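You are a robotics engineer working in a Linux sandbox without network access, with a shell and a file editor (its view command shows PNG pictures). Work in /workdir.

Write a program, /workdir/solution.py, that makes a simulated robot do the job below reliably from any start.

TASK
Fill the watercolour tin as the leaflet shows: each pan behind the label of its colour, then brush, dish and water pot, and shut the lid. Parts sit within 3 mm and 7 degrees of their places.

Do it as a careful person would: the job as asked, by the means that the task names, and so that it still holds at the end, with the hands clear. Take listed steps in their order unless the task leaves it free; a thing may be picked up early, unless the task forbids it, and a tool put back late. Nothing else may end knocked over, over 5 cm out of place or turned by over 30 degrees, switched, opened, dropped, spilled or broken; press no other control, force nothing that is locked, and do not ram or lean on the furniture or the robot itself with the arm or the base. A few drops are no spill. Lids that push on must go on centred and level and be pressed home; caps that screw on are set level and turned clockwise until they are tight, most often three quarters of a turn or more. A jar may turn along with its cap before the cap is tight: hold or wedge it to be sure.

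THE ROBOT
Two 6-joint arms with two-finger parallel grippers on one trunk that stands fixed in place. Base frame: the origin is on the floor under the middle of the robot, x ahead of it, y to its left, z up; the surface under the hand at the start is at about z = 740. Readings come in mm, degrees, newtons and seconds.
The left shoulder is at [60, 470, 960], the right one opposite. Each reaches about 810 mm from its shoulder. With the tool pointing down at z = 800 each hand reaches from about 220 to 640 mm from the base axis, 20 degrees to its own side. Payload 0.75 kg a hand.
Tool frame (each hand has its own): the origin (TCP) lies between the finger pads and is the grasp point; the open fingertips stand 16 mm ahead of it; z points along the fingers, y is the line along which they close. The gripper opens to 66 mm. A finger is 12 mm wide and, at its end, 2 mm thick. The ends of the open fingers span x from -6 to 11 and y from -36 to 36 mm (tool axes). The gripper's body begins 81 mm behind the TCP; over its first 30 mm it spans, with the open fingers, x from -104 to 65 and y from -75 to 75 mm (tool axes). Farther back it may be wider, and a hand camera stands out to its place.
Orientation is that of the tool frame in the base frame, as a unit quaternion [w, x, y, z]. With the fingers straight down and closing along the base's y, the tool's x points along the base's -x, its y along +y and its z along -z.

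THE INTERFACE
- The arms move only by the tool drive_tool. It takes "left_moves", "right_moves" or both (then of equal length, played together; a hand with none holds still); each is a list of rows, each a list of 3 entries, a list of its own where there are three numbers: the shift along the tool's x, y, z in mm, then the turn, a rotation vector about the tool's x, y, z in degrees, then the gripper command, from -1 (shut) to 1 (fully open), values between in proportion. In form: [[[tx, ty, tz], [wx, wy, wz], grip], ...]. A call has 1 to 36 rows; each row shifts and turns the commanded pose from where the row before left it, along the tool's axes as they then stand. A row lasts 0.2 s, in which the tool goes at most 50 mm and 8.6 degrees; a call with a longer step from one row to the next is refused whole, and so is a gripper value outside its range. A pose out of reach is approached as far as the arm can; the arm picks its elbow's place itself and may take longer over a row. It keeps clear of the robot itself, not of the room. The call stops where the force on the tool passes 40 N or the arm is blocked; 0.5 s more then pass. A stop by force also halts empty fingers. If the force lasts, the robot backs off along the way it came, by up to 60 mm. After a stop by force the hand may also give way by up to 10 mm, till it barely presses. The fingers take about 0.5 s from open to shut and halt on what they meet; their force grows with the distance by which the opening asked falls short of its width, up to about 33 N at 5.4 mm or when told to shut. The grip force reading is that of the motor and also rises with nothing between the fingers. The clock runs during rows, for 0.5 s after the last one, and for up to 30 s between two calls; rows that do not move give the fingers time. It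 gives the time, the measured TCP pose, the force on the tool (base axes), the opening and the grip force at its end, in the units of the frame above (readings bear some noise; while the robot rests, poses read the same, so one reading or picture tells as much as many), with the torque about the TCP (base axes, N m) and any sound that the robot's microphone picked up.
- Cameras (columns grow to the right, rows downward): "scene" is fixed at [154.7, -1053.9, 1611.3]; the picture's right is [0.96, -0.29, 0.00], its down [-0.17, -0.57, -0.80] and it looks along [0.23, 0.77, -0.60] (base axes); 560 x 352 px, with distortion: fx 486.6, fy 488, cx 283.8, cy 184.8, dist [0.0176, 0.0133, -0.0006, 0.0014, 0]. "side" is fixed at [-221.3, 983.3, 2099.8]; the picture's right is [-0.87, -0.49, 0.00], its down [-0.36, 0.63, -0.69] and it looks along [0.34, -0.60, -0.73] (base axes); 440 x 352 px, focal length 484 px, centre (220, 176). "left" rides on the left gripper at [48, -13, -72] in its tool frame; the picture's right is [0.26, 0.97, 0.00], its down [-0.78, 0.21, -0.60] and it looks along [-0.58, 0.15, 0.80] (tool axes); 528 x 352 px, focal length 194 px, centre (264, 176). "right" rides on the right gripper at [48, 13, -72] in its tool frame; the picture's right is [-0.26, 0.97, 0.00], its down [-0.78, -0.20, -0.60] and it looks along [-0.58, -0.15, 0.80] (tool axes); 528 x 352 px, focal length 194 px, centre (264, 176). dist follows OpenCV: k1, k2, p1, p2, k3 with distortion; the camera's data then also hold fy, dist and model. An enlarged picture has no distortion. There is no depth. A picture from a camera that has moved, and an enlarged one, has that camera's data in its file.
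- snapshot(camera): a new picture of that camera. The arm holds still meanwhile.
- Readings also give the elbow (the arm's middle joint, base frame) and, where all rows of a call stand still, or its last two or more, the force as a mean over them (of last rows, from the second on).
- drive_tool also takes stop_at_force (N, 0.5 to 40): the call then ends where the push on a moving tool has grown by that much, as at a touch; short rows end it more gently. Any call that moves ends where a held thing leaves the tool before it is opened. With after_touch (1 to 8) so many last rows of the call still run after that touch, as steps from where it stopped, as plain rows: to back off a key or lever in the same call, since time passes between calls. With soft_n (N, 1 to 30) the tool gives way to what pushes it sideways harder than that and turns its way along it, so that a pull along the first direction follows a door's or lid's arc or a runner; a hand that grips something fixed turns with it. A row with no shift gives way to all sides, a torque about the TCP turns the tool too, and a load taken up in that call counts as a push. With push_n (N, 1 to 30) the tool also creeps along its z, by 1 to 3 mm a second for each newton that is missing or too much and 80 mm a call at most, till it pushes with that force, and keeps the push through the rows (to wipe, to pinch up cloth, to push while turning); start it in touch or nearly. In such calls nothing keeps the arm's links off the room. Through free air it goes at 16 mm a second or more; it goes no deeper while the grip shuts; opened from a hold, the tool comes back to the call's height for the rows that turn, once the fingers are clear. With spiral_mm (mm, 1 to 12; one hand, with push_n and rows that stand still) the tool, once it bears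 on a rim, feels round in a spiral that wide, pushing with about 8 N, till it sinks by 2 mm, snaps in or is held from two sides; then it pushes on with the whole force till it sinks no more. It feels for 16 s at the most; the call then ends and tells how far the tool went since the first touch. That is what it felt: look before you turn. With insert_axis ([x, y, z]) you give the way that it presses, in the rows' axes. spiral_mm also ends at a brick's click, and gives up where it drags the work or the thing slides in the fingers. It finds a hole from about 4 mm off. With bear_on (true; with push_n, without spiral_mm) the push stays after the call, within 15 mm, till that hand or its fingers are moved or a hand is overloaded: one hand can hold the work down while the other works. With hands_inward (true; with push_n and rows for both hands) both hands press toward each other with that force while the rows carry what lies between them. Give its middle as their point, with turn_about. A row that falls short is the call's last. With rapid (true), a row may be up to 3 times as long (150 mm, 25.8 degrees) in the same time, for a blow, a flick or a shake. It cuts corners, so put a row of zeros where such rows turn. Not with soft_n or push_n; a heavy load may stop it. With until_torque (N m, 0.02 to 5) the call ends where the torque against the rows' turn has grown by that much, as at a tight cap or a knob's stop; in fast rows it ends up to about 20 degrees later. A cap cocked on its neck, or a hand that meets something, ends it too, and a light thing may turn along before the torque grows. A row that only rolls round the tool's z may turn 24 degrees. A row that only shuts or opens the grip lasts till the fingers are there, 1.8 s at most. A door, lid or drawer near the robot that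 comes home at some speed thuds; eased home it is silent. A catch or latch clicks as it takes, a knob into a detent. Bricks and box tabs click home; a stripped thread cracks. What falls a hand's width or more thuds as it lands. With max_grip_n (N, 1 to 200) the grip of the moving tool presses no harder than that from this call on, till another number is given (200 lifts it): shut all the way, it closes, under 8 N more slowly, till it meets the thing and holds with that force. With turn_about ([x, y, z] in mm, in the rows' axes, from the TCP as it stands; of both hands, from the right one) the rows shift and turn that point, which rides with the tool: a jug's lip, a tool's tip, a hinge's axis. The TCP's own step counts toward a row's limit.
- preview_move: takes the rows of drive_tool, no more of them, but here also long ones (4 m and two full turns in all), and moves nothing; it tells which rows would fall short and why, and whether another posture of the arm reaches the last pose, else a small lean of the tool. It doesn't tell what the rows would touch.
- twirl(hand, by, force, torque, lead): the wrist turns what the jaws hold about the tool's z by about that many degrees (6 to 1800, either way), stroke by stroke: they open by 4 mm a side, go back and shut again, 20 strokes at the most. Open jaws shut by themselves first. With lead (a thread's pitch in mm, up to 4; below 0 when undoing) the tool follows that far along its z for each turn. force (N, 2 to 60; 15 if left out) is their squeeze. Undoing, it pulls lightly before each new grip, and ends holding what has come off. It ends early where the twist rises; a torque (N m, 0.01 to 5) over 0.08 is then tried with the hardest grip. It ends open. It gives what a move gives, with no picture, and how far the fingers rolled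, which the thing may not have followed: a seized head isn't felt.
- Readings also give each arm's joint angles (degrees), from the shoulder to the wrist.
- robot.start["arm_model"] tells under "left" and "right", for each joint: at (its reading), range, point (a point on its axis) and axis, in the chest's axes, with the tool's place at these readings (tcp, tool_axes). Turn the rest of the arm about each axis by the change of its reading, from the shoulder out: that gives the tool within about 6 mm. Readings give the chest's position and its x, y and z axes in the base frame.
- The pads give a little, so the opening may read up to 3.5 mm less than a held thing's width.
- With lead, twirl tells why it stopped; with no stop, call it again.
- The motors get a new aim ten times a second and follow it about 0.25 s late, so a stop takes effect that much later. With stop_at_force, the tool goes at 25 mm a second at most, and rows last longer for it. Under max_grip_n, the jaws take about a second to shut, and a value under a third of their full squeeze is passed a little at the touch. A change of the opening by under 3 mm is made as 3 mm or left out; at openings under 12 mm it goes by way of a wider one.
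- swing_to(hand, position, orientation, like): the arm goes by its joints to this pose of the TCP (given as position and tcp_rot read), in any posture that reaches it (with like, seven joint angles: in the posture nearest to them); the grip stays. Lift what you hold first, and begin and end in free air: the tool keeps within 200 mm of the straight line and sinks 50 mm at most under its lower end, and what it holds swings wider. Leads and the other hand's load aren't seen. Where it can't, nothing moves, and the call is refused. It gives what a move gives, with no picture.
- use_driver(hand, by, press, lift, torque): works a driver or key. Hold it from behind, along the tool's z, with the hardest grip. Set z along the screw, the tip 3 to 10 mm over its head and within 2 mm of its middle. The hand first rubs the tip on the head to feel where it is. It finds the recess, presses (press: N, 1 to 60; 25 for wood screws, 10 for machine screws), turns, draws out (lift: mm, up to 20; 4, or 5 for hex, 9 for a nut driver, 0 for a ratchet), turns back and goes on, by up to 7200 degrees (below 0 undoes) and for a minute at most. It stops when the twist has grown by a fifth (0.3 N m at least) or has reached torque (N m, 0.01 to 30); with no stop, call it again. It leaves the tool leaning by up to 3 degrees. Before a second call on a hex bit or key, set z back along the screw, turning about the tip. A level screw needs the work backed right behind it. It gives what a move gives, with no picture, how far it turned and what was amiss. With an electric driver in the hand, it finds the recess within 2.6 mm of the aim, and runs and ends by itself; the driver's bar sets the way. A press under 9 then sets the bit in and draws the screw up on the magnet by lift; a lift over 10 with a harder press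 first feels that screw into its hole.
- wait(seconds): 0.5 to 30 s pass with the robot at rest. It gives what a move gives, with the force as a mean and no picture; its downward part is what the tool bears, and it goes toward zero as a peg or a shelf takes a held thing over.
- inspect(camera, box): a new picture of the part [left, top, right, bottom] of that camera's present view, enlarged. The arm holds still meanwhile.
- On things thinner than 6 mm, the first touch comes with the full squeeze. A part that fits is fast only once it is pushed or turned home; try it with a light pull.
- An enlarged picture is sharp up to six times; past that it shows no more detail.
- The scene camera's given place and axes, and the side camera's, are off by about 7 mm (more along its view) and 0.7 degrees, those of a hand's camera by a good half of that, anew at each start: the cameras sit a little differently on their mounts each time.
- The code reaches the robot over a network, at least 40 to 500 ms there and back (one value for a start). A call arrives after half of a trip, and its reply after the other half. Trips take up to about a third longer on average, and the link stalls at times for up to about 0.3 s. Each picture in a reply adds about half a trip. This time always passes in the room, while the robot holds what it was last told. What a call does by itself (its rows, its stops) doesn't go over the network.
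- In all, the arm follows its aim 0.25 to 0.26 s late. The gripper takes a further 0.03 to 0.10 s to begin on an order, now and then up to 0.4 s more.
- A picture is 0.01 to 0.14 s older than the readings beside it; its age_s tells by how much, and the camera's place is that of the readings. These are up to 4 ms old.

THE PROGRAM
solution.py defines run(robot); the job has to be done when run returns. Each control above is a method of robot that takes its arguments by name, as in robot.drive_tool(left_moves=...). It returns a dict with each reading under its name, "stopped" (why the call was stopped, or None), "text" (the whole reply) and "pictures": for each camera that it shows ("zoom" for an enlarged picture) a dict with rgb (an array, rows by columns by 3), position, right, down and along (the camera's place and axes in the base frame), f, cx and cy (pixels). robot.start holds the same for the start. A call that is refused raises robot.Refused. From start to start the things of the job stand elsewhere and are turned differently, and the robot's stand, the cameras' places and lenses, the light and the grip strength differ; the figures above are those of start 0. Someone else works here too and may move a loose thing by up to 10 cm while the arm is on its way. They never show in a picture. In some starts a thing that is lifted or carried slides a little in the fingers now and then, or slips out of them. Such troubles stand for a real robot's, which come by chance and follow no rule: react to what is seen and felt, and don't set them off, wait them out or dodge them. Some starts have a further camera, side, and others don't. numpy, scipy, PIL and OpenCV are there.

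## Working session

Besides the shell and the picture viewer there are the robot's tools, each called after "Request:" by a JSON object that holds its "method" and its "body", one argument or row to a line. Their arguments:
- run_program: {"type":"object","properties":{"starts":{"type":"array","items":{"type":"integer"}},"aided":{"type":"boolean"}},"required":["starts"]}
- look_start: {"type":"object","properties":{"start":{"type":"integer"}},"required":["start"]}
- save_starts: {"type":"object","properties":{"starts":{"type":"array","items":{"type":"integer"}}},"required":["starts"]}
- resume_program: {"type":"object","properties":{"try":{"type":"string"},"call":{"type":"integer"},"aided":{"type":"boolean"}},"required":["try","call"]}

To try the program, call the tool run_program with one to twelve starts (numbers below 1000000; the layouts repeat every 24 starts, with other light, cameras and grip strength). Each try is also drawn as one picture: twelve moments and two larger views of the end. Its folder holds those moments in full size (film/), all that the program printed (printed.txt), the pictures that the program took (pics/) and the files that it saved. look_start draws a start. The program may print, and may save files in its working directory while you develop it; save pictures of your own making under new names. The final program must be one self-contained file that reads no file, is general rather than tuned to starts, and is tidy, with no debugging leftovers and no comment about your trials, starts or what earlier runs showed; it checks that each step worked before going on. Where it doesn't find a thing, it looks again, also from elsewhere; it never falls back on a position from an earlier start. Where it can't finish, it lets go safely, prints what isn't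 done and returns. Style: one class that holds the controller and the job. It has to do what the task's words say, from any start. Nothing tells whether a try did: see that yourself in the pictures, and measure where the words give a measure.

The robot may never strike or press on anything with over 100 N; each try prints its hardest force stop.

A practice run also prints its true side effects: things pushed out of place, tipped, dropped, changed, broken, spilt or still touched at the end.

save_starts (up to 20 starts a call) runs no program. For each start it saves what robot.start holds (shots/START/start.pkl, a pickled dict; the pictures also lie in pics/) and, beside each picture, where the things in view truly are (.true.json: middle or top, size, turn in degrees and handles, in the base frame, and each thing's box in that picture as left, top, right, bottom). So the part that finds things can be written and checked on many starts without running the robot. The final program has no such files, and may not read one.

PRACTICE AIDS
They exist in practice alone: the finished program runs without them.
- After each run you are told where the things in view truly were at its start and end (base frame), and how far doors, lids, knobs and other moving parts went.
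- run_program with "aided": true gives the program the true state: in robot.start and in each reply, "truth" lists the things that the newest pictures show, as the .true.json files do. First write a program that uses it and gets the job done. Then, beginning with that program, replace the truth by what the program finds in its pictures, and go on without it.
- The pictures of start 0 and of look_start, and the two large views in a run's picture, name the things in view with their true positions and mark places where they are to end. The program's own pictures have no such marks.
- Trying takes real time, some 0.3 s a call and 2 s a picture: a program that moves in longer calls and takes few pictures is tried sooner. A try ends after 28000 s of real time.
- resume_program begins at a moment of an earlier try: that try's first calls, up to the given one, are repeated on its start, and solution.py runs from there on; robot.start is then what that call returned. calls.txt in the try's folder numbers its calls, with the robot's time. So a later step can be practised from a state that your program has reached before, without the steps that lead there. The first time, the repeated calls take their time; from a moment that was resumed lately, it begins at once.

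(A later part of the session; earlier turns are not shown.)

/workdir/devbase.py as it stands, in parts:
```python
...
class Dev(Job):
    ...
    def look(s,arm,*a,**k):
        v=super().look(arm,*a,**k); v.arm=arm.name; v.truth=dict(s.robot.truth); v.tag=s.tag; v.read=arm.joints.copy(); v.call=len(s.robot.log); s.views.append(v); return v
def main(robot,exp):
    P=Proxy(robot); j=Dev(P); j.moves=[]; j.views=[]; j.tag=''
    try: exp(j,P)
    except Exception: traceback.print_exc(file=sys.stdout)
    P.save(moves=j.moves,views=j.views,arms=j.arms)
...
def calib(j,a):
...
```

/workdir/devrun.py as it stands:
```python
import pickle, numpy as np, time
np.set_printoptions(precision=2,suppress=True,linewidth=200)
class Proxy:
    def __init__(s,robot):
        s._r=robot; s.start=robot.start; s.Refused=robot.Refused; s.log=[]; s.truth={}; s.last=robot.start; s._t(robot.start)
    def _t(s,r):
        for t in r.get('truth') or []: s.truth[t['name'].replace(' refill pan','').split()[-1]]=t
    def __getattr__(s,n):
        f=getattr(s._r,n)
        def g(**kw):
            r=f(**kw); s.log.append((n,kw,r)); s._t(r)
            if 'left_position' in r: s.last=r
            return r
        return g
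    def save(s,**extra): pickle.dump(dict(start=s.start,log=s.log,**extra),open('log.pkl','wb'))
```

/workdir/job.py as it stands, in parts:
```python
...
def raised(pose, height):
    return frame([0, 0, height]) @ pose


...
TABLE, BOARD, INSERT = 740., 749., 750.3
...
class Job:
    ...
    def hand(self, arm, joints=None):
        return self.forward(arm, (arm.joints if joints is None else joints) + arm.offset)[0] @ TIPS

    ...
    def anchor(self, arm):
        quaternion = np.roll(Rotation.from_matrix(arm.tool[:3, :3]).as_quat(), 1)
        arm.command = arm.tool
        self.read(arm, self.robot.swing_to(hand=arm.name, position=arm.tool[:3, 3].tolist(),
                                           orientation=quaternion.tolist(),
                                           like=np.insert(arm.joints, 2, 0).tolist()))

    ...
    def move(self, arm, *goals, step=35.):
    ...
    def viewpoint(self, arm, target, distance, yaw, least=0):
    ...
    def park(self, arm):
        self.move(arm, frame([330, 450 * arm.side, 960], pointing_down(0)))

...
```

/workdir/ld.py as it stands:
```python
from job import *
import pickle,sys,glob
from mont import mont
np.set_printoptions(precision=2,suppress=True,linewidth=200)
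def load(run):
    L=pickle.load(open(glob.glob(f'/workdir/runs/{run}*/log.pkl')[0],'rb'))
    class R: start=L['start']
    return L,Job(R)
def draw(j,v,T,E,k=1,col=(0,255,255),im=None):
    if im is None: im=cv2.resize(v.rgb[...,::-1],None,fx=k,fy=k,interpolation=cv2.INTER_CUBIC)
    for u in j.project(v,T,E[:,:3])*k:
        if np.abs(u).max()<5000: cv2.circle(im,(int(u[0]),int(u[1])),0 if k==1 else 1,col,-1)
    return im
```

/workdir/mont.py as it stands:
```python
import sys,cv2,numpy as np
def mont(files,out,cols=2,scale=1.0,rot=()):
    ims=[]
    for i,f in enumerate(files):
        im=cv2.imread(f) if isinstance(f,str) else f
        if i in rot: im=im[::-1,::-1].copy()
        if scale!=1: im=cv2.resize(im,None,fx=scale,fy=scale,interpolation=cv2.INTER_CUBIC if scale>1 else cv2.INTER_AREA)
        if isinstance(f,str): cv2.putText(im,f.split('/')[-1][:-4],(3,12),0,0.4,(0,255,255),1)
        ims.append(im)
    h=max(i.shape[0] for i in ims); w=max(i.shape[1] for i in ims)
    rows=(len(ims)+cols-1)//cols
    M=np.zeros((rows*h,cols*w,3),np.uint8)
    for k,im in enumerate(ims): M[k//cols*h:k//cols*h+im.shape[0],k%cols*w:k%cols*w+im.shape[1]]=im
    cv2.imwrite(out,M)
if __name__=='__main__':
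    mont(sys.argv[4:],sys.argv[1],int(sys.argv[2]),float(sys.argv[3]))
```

View /workdir/pics/m.png

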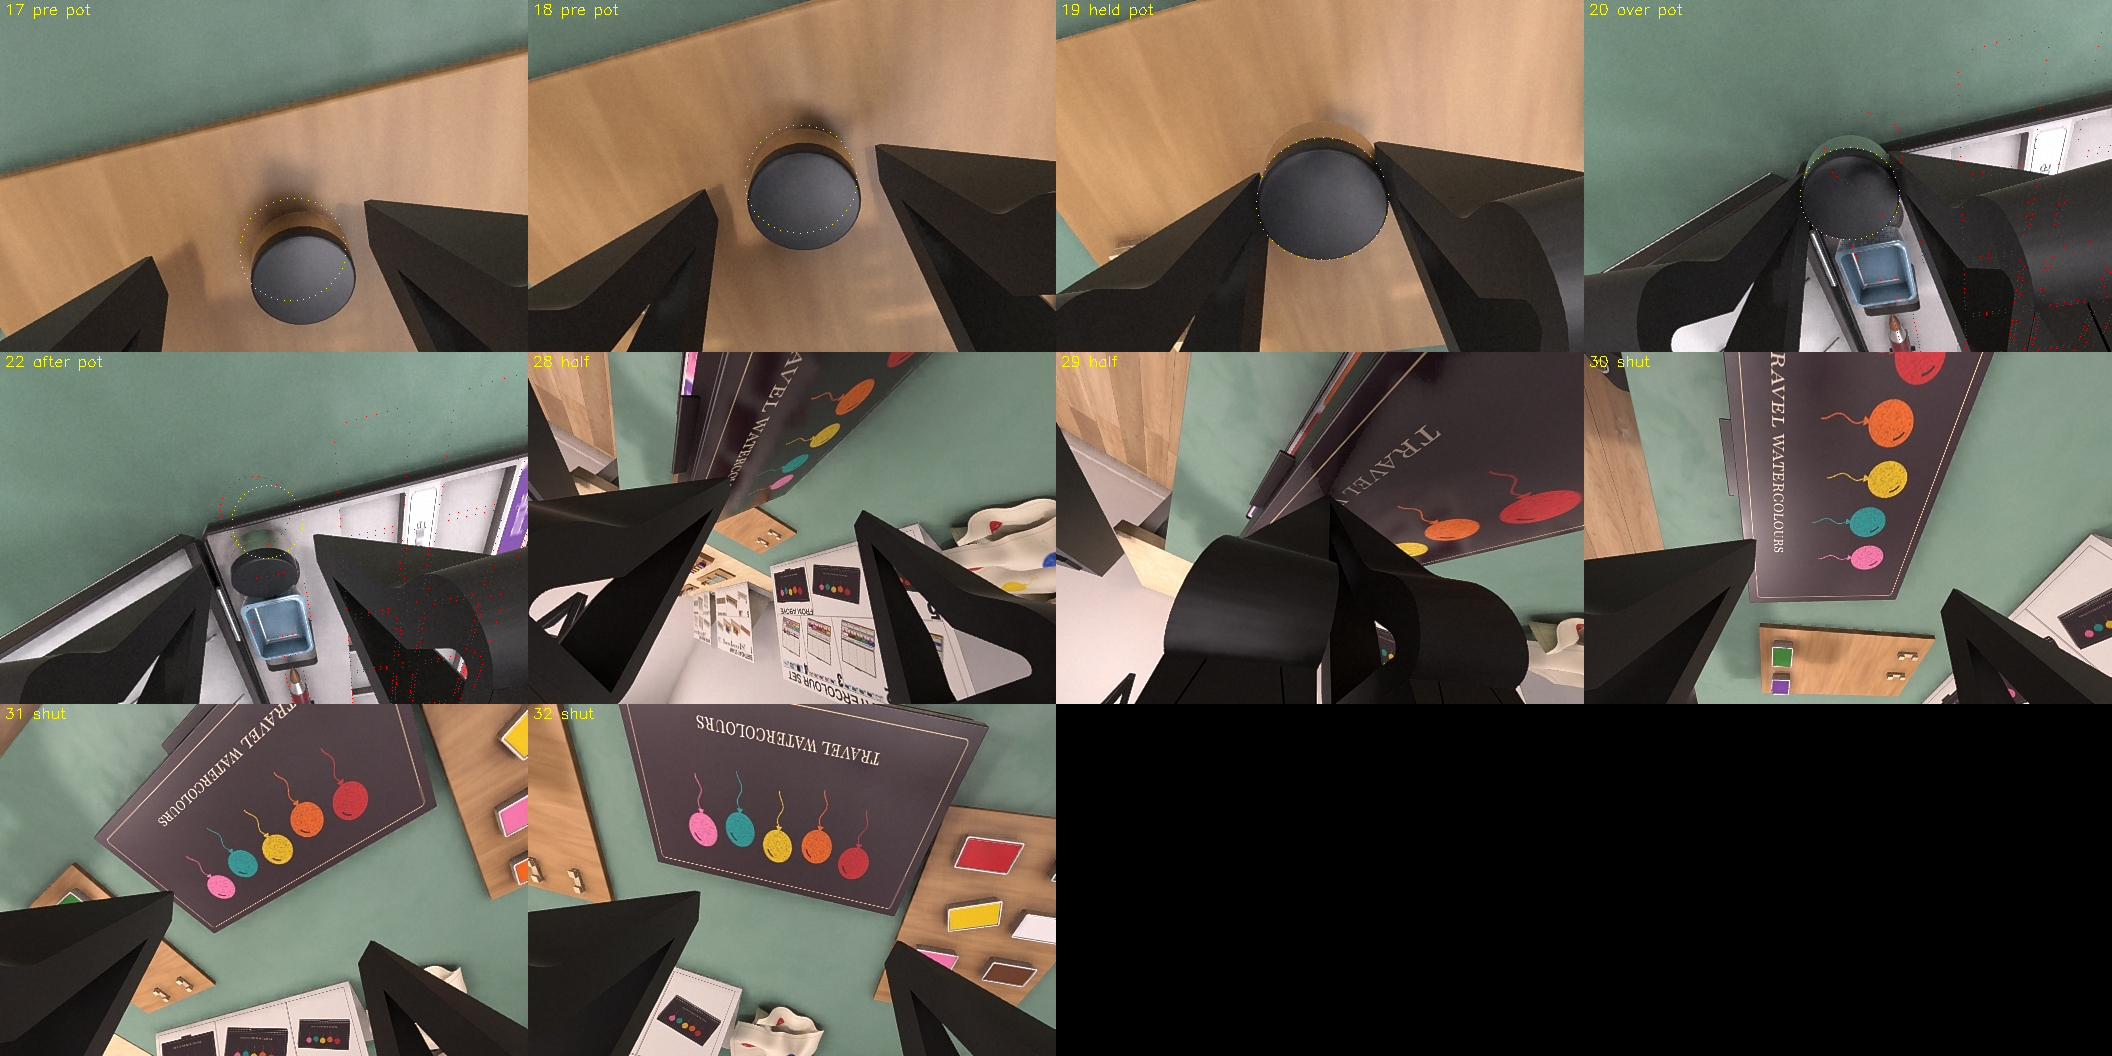

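```bash
cd /workdir; python - <<'E'
from ld import *
L,j=load('017')
for a in L['arms']: print(a.limits, a.points[1], a.eye)
E
cat > solution.py <<'E'
import sys; sys.path.insert(0,'/workdir')
from devbase import *
def run(robot): main(robot,exp)
def exp(j,P):
    for a in j.arms: j.anchor(a)
    for a,b in (j.arms,j.arms[::-1]):
        j.park(b); calib(j,a); j.move(a,raised(j.hand(a),60))
        for x in (390,530):
            tg=np.array([x,a.tin[1,3]+a.side*305,BOARD]); j.move(a,j.viewpoint(a,tg,270,-105*a.side)); j.tag='survey'; v=j.look(a,tg,1.6); v.tin=a.tin
    P.snapshot(camera='scene')
E
```

```text
[[-175.  175.]
 [-104.   70.]
 [   2.  178.]
 [-175.  175.]
 [-105.  126.]
 [-175.  175.]] [ 59.8 469.9 960. ] [[  0.26  -0.78  -0.58  45.15]
 [  0.97   0.21   0.15 -14.79]
 [  0.    -0.6    0.8  -84.17]
 [  0.     0.     0.     1.  ]]
[[-175.  175.]
 [-104.   70.]
 [   2.  178.]
 [-175.  175.]
 [-105.  126.]
 [-175.  175.]] [  59.8 -470.1  960. ] [[ -0.26  -0.77  -0.58  44.87]
 [  0.96  -0.21  -0.16  11.25]
 [  0.    -0.6    0.8  -93.71]
 [  0.     0.     0.     1.  ]]
```

Request:
{"method": "run_program", "body": {
  "starts": [1,2,4,7,12,16],
  "aided": true
}}

```text
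start 1: the program ran to its end; ended at 49 s after 33 calls; force stops 0; side effects: none; picture: runs/018_start1/film.png
truly, at the start (base frame, mm): watercolour tin middle [413.0, -17.0, 747.0], turned -86.0 degrees; teal refill pan middle [290.0, 318.0, 756.0], turned -88.0 degrees; red refill pan middle [282.0, 216.0, 756.0], turned -62.0 degrees; white refill pan middle [352.0, 320.0, 756.0], turned -88.0 degrees; yellow refill pan middle [355.0, 236.0, 756.0], turned -88.0 degrees; brown refill pan middle [414.0, 322.0, 756.0], turned -88.0 degrees; pink refill pan middle [417.0, 238.0, 756.0], turned -88.0 degrees; blue refill pan middle [476.0, 324.0, 756.0], turned -88.0 degrees; orange refill pan middle [479.0, 240.0, 756.0], turned -88.0 degrees; green refill pan middle [305.0, -217.0, 756.0], turned -92.0 degrees; purple refill pan middle [304.0, -314.0, 756.0], turned 69.0 degrees; travel brush middle [490.0, -260.0, 760.0], turned -1.0 degrees; small blue dish middle [393.0, -220.0, 756.0], turned -92.0 degrees; little water pot middle [397.0, -318.0, 758.0], turned 117.0 degrees; brush board middle [397.0, -262.0, 749.0], turned -92.0 degrees; watercolour tin lid middle [559.0, -6.0, 802.0], turned to 135.0 degrees (shut 0.0, open 135.0)
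truly, at the end (base frame, mm): watercolour tin middle [413.0, -17.0, 747.0], turned -86.0 degrees; teal refill pan middle [290.0, 318.0, 756.0], turned -88.0 degrees; red refill pan middle [282.0, 216.0, 756.0], turned -62.0 degrees; white refill pan middle [352.0, 320.0, 756.0], turned -88.0 degrees; yellow refill pan middle [355.0, 236.0, 756.0], turned -88.0 degrees; brown refill pan middle [414.0, 322.0, 756.0], turned -88.0 degrees; pink refill pan middle [417.0, 238.0, 756.0], turned -88.0 degrees; blue refill pan middle [476.0, 324.0, 756.0], turned -88.0 degrees; orange refill pan middle [479.0, 240.0, 756.0], turned -88.0 degrees; green refill pan middle [305.0, -217.0, 756.0], turned -92.0 degrees; purple refill pan middle [304.0, -314.0, 756.0], turned 69.0 degrees; travel brush middle [490.0, -260.0, 760.0], turned -1.0 degrees; small blue dish middle [393.0, -220.0, 756.0], turned -92.0 degrees; little water pot middle [397.0, -318.0, 758.0], turned 117.0 degrees; folded yellow t-shirt middle [381.0, 561.0, 792.0], turned -90.0 degrees; folded yellow t-shirt middle [387.0, 555.0, 771.0], turned -89.0 degrees
truly, parts that move: watercolour tin lid turns from 0 (shut) to 135 (open) degrees: 135 at the start, 135 to 135 on the way, 135 at the end
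left [  0.29   0.2    0.03  -0.88  -1.55  -0.99 417.28 -17.51 -86.29   0.06]
right [ -1.13   0.34  -0.77   3.52   1.24  -2.15 413.49 -13.72 -86.74  -0.04]

start 2: the program ran to its end; ended at 56 s after 33 calls; force stops 0; side effects: none; picture: runs/018_start2/film.png
truly, at the start (base frame, mm): watercolour tin middle [435.0, 37.0, 747.0], turned -86.0 degrees; teal refill pan middle [351.0, 364.0, 756.0], turned -89.0 degrees; red refill pan middle [352.0, 280.0, 756.0], turned -89.0 degrees; white refill pan middle [413.0, 365.0, 756.0], turned -89.0 degrees; yellow refill pan middle [414.0, 281.0, 756.0], turned -89.0 degrees; brown refill pan middle [475.0, 366.0, 756.0], turned -89.0 degrees; pink refill pan middle [476.0, 282.0, 756.0], turned -89.0 degrees; blue refill pan middle [537.0, 367.0, 756.0], turned -89.0 degrees; orange refill pan middle [538.0, 283.0, 756.0], turned -89.0 degrees; green refill pan middle [308.0, -180.0, 756.0], turned 43.0 degrees; purple refill pan middle [328.0, -274.0, 756.0], turned -70.0 degrees; travel brush middle [497.0, -202.0, 760.0], turned 11.0 degrees; small blue dish middle [409.0, -167.0, 756.0], turned -86.0 degrees; little water pot middle [409.0, -265.0, 758.0], turned -80.0 degrees; pan board middle [444.0, 323.0, 744.0], turned -89.0 degrees; brush board middle [407.0, -223.0, 749.0], turned -80.0 degrees
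truly, at the end (base frame, mm): watercolour tin middle [435.0, 37.0, 747.0], turned -86.0 degrees; teal refill pan middle [351.0, 364.0, 756.0], turned -89.0 degrees; red refill pan middle [352.0, 280.0, 756.0], turned -89.0 degrees; white refill pan middle [413.0, 365.0, 756.0], turned -89.0 degrees; yellow refill pan middle [414.0, 281.0, 756.0], turned -89.0 degrees; brown refill pan middle [475.0, 366.0, 756.0], turned -89.0 degrees; pink refill pan middle [476.0, 282.0, 756.0], turned -89.0 degrees; blue refill pan middle [537.0, 367.0, 756.0], turned -89.0 degrees; orange refill pan middle [538.0, 283.0, 756.0], turned -89.0 degrees; green refill pan middle [308.0, -180.0, 756.0], turned 43.0 degrees; purple refill pan middle [328.0, -274.0, 756.0], turned -70.0 degrees; travel brush middle [497.0, -202.0, 760.0], turned 11.0 degrees; small blue dish middle [409.0, -167.0, 756.0], turned -86.0 degrees; little water pot middle [409.0, -265.0, 758.0], turned -80.0 degrees; brush board middle [407.0, -223.0, 749.0], turned -80.0 degrees; folded yellow t-shirt middle [431.0, 611.0, 792.0], turned -90.0 degrees
truly, parts that move: watercolour tin lid turns from 0 (shut) to 135 (open) degrees: 135 at the start, 135 to 135 on the way, 135 at the end
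left [ -0.85   0.7   -1.5    2.73   2.36  -4.12 432.95  32.3  -84.88  -0.01]
right [ -0.     0.44  -0.39  -0.02   2.44  -1.34 427.83  37.15 -86.7   -0.04]

start 4: the program ran to its end; ended at 50 s after 33 calls; force stops 0; side effects: none; picture: runs/018_start4/film.png
truly, at the start (base frame, mm): watercolour tin middle [435.0, -159.0, 747.0], turned -88.0 degrees; teal refill pan middle [317.0, 168.0, 756.0], turned -55.0 degrees; red refill pan middle [312.0, 84.0, 756.0], turned -103.0 degrees; white refill pan middle [392.0, 152.0, 756.0], turned -103.0 degrees; yellow refill pan middle [373.0, 70.0, 756.0], turned -103.0 degrees; brown refill pan middle [452.0, 137.0, 756.0], turned -103.0 degrees; pink refill pan middle [433.0, 56.0, 756.0], turned -103.0 degrees; blue refill pan middle [527.0, 131.0, 756.0], turned -53.0 degrees; orange refill pan middle [493.0, 42.0, 756.0], turned -103.0 degrees; green refill pan middle [391.0, -366.0, 756.0], turned -93.0 degrees; purple refill pan middle [386.0, -449.0, 756.0], turned -93.0 degrees; travel brush middle [574.0, -412.0, 760.0], turned -2.0 degrees; small blue dish middle [479.0, -370.0, 756.0], turned -93.0 degrees; little water pot middle [461.0, -438.0, 758.0], turned -100.0 degrees; pan board middle [412.0, 104.0, 744.0], turned -103.0 degrees; brush board middle [481.0, -412.0, 749.0], turned -93.0 degrees
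truly, at the end (base frame, mm): watercolour tin middle [435.0, -159.0, 747.0], turned -88.0 degrees; teal refill pan middle [317.0, 168.0, 756.0], turned -55.0 degrees; red refill pan middle [312.0, 84.0, 756.0], turned -103.0 degrees; white refill pan middle [392.0, 152.0, 756.0], turned -103.0 degrees; yellow refill pan middle [373.0, 70.0, 756.0], turned -103.0 degrees; brown refill pan middle [452.0, 137.0, 756.0], turned -103.0 degrees; pink refill pan middle [433.0, 56.0, 756.0], turned -103.0 degrees; blue refill pan middle [527.0, 131.0, 756.0], turned -53.0 degrees; orange refill pan middle [493.0, 42.0, 756.0], turned -103.0 degrees; green refill pan middle [391.0, -366.0, 756.0], turned -93.0 degrees; purple refill pan middle [386.0, -449.0, 756.0], turned -93.0 degrees; travel brush middle [574.0, -412.0, 760.0], turned -2.0 degrees; small blue dish middle [479.0, -370.0, 756.0], turned -93.0 degrees; little water pot middle [461.0, -438.0, 758.0], turned -100.0 degrees; brush board middle [481.0, -412.0, 749.0], turned -93.0 degrees; folded yellow t-shirt middle [431.0, 411.0, 792.0], turned -90.0 degrees
truly, parts that move: watercolour tin lid turns from 0 (shut) to 135 (open) degrees: 135 at the start, 135 to 135 on the way, 135 at the end
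left [  -1.26   -1.27    1.97    4.59   -1.95   -2.49  435.63 -159.99  -87.9     0.04]
right [  -1.18   -0.26    0.04    3.76    1.99   -0.36  429.11 -159.48  -88.42   -0.1 ]

start 7: the program ran to its end; ended at 47 s after 33 calls; force stops 0; side effects: none; picture: runs/018_start7/film.png
truly, at the start (base frame, mm): watercolour tin middle [480.0, -5.0, 747.0], turned -95.0 degrees; teal refill pan middle [432.0, 316.0, 756.0], turned -97.0 degrees; red refill pan middle [422.0, 233.0, 756.0], turned -97.0 degrees; white refill pan middle [493.0, 309.0, 756.0], turned -97.0 degrees; yellow refill pan middle [484.0, 226.0, 756.0], turned -97.0 degrees; brown refill pan middle [555.0, 302.0, 756.0], turned -97.0 degrees; pink refill pan middle [545.0, 218.0, 756.0], turned -97.0 degrees; blue refill pan middle [621.0, 277.0, 756.0], turned -59.0 degrees; orange refill pan middle [607.0, 211.0, 756.0], turned -97.0 degrees; green refill pan middle [457.0, -209.0, 756.0], turned 41.0 degrees; purple refill pan middle [451.0, -322.0, 756.0], turned 175.0 degrees; travel brush middle [627.0, -272.0, 760.0], turned -3.0 degrees; small blue dish middle [532.0, -228.0, 756.0], turned -94.0 degrees; little water pot middle [526.0, -312.0, 758.0], turned -94.0 degrees; pan board middle [519.0, 264.0, 744.0], turned -97.0 degrees; brush board middle [534.0, -271.0, 749.0], turned -94.0 degrees
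truly, at the end (base frame, mm): watercolour tin middle [480.0, -5.0, 747.0], turned -95.0 degrees; teal refill pan middle [432.0, 316.0, 756.0], turned -97.0 degrees; red refill pan middle [422.0, 233.0, 756.0], turned -97.0 degrees; white refill pan middle [493.0, 309.0, 756.0], turned -97.0 degrees; yellow refill pan middle [484.0, 226.0, 756.0], turned -97.0 degrees; brown refill pan middle [555.0, 302.0, 756.0], turned -97.0 degrees; pink refill pan middle [545.0, 218.0, 756.0], turned -97.0 degrees; blue refill pan middle [621.0, 277.0, 756.0], turned -59.0 degrees; orange refill pan middle [607.0, 211.0, 756.0], turned -97.0 degrees; green refill pan middle [457.0, -209.0, 756.0], turned 41.0 degrees; purple refill pan middle [451.0, -322.0, 756.0], turned 175.0 degrees; travel brush middle [627.0, -272.0, 760.0], turned -3.0 degrees; small blue dish middle [532.0, -228.0, 756.0], turned -94.0 degrees; little water pot middle [526.0, -312.0, 758.0], turned -94.0 degrees; brush board middle [534.0, -271.0, 749.0], turned -94.0 degrees; folded yellow t-shirt middle [481.0, 561.0, 792.0], turned -90.0 degrees
truly, parts that move: watercolour tin lid turns from 0 (shut) to 135 (open) degrees: 135 at the start, 135 to 135 on the way, 135 at the end
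left [ -0.06   0.41  -0.64   0.18   0.11   0.01 482.44  -6.82 -93.7    0.  ]
right [  0.2   -0.    -0.02  -0.62   0.46  -1.22 478.94  -6.97 -94.79  -0.04]

start 12: the program ran to its end; ended at 59 s after 33 calls; force stops 0; side effects: none; picture: runs/018_start12/film.png
truly, at the start (base frame, mm): watercolour tin middle [460.0, 55.0, 747.0], turned -114.0 degrees; teal refill pan middle [395.0, 365.0, 756.0], turned -93.0 degrees; red refill pan middle [395.0, 288.0, 756.0], turned 33.0 degrees; white refill pan middle [457.0, 361.0, 756.0], turned -93.0 degrees; yellow refill pan middle [452.0, 277.0, 756.0], turned -93.0 degrees; brown refill pan middle [519.0, 358.0, 756.0], turned -93.0 degrees; pink refill pan middle [514.0, 274.0, 756.0], turned -93.0 degrees; blue refill pan middle [574.0, 336.0, 756.0], turned 122.0 degrees; orange refill pan middle [576.0, 270.0, 756.0], turned -93.0 degrees; green refill pan middle [454.0, -146.0, 756.0], turned -46.0 degrees; purple refill pan middle [424.0, -248.0, 756.0], turned -101.0 degrees; travel brush middle [616.0, -238.0, 760.0], turned -10.0 degrees; small blue dish middle [527.0, -183.0, 756.0], turned -101.0 degrees; little water pot middle [522.0, -250.0, 758.0], turned 64.0 degrees; watercolour tin lid middle [594.0, -4.0, 802.0], turned to 135.0 degrees (shut 0.0, open 135.0); brush board middle [524.0, -225.0, 749.0], turned -101.0 degrees
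truly, at the end (base frame, mm): watercolour tin middle [460.0, 55.0, 747.0], turned -114.0 degrees; teal refill pan middle [395.0, 365.0, 756.0], turned -93.0 degrees; red refill pan middle [395.0, 288.0, 756.0], turned 33.0 degrees; white refill pan middle [457.0, 361.0, 756.0], turned -93.0 degrees; yellow refill pan middle [452.0, 277.0, 756.0], turned -93.0 degrees; brown refill pan middle [519.0, 358.0, 756.0], turned -93.0 degrees; pink refill pan middle [514.0, 274.0, 756.0], turned -93.0 degrees; blue refill pan middle [574.0, 336.0, 756.0], turned 122.0 degrees; orange refill pan middle [576.0, 270.0, 756.0], turned -93.0 degrees; green refill pan middle [454.0, -146.0, 756.0], turned -46.0 degrees; purple refill pan middle [424.0, -248.0, 756.0], turned -101.0 degrees; travel brush middle [616.0, -238.0, 760.0], turned -10.0 degrees; small blue dish middle [527.0, -183.0, 756.0], turned -101.0 degrees; little water pot middle [522.0, -250.0, 758.0], turned 64.0 degrees; brush board middle [524.0, -225.0, 749.0], turned -101.0 degrees; folded yellow t-shirt middle [481.0, 611.0, 792.0], turned -90.0 degrees
truly, parts that move: watercolour tin lid turns from 0 (shut) to 135 (open) degrees: 135 at the start, 135 to 135 on the way, 135 at the end
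left [   0.04    0.11   -0.04   -0.07    0.78   -1.84  457.67   54.79 -113.73    0.01]
right [   0.71   -0.27    0.31   -2.25   -2.3     0.05  468.43   52.82 -114.66    0.03]

start 16: the program ran to its end; ended at 58 s after 33 calls; force stops 0; side effects: none; picture: runs/018_start16/film.png
truly, at the start (base frame, mm): watercolour tin middle [489.0, 6.0, 747.0], turned -74.0 degrees; teal refill pan middle [314.0, 312.0, 756.0], turned -81.0 degrees; red refill pan middle [313.0, 240.0, 756.0], turned -45.0 degrees; white refill pan middle [375.0, 322.0, 756.0], turned -81.0 degrees; yellow refill pan middle [388.0, 239.0, 756.0], turned -81.0 degrees; brown refill pan middle [436.0, 332.0, 756.0], turned -81.0 degrees; pink refill pan middle [449.0, 249.0, 756.0], turned -81.0 degrees; blue refill pan middle [511.0, 357.0, 756.0], turned 136.0 degrees; orange refill pan middle [524.0, 249.0, 756.0], turned 81.0 degrees; green refill pan middle [373.0, -219.0, 756.0], turned -91.0 degrees; purple refill pan middle [369.0, -290.0, 756.0], turned 121.0 degrees; travel brush middle [558.0, -260.0, 760.0], turned 0.0 degrees; small blue dish middle [461.0, -221.0, 756.0], turned -91.0 degrees; little water pot middle [459.0, -305.0, 758.0], turned -91.0 degrees; pan board middle [412.0, 285.0, 744.0], turned -81.0 degrees; brush board middle [465.0, -263.0, 749.0], turned -91.0 degrees
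truly, at the end (base frame, mm): watercolour tin middle [489.0, 6.0, 747.0], turned -74.0 degrees; teal refill pan middle [314.0, 312.0, 756.0], turned -81.0 degrees; red refill pan middle [313.0, 240.0, 756.0], turned -45.0 degrees; white refill pan middle [375.0, 322.0, 756.0], turned -81.0 degrees; yellow refill pan middle [388.0, 239.0, 756.0], turned -81.0 degrees; brown refill pan middle [436.0, 332.0, 756.0], turned -81.0 degrees; pink refill pan middle [449.0, 249.0, 756.0], turned -81.0 degrees; blue refill pan middle [511.0, 357.0, 756.0], turned 136.0 degrees; orange refill pan middle [524.0, 249.0, 756.0], turned 81.0 degrees; green refill pan middle [373.0, -219.0, 756.0], turned -91.0 degrees; purple refill pan middle [369.0, -290.0, 756.0], turned 121.0 degrees; travel brush middle [558.0, -260.0, 760.0], turned 0.0 degrees; small blue dish middle [461.0, -221.0, 756.0], turned -91.0 degrees; little water pot middle [459.0, -305.0, 758.0], turned -91.0 degrees; brush board middle [465.0, -263.0, 749.0], turned -91.0 degrees; folded yellow t-shirt middle [431.0, 561.0, 792.0], turned -90.0 degrees
truly, parts that move: watercolour tin lid turns from 0 (shut) to 135 (open) degrees: 135 at the start, 135 to 135 on the way, 135 at the end
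left [ -1.27   0.4   -1.11   4.06  -0.86  -0.41 496.39   1.83 -73.75   0.06]
right [ -0.15   0.01  -0.02   0.56  -0.22  -3.52 489.18   6.39 -73.61   0.01]
```

```bash
cd /workdir; python - <<'E'
from ld import *
ims=[]
for s in (1,2,4,7,12,16):
    L,j=load(f'018_start{s}/'.rstrip('/')) if s!=1 else (pickle.load(open('runs/018_start1/log.pkl','rb')),None)
    ims+=[v.rgb[...,::-1] for v in L['views'] if v.tag=='survey']
mont(ims,'pics/m.png',4,.75)
E
```

```text
(no output)
```

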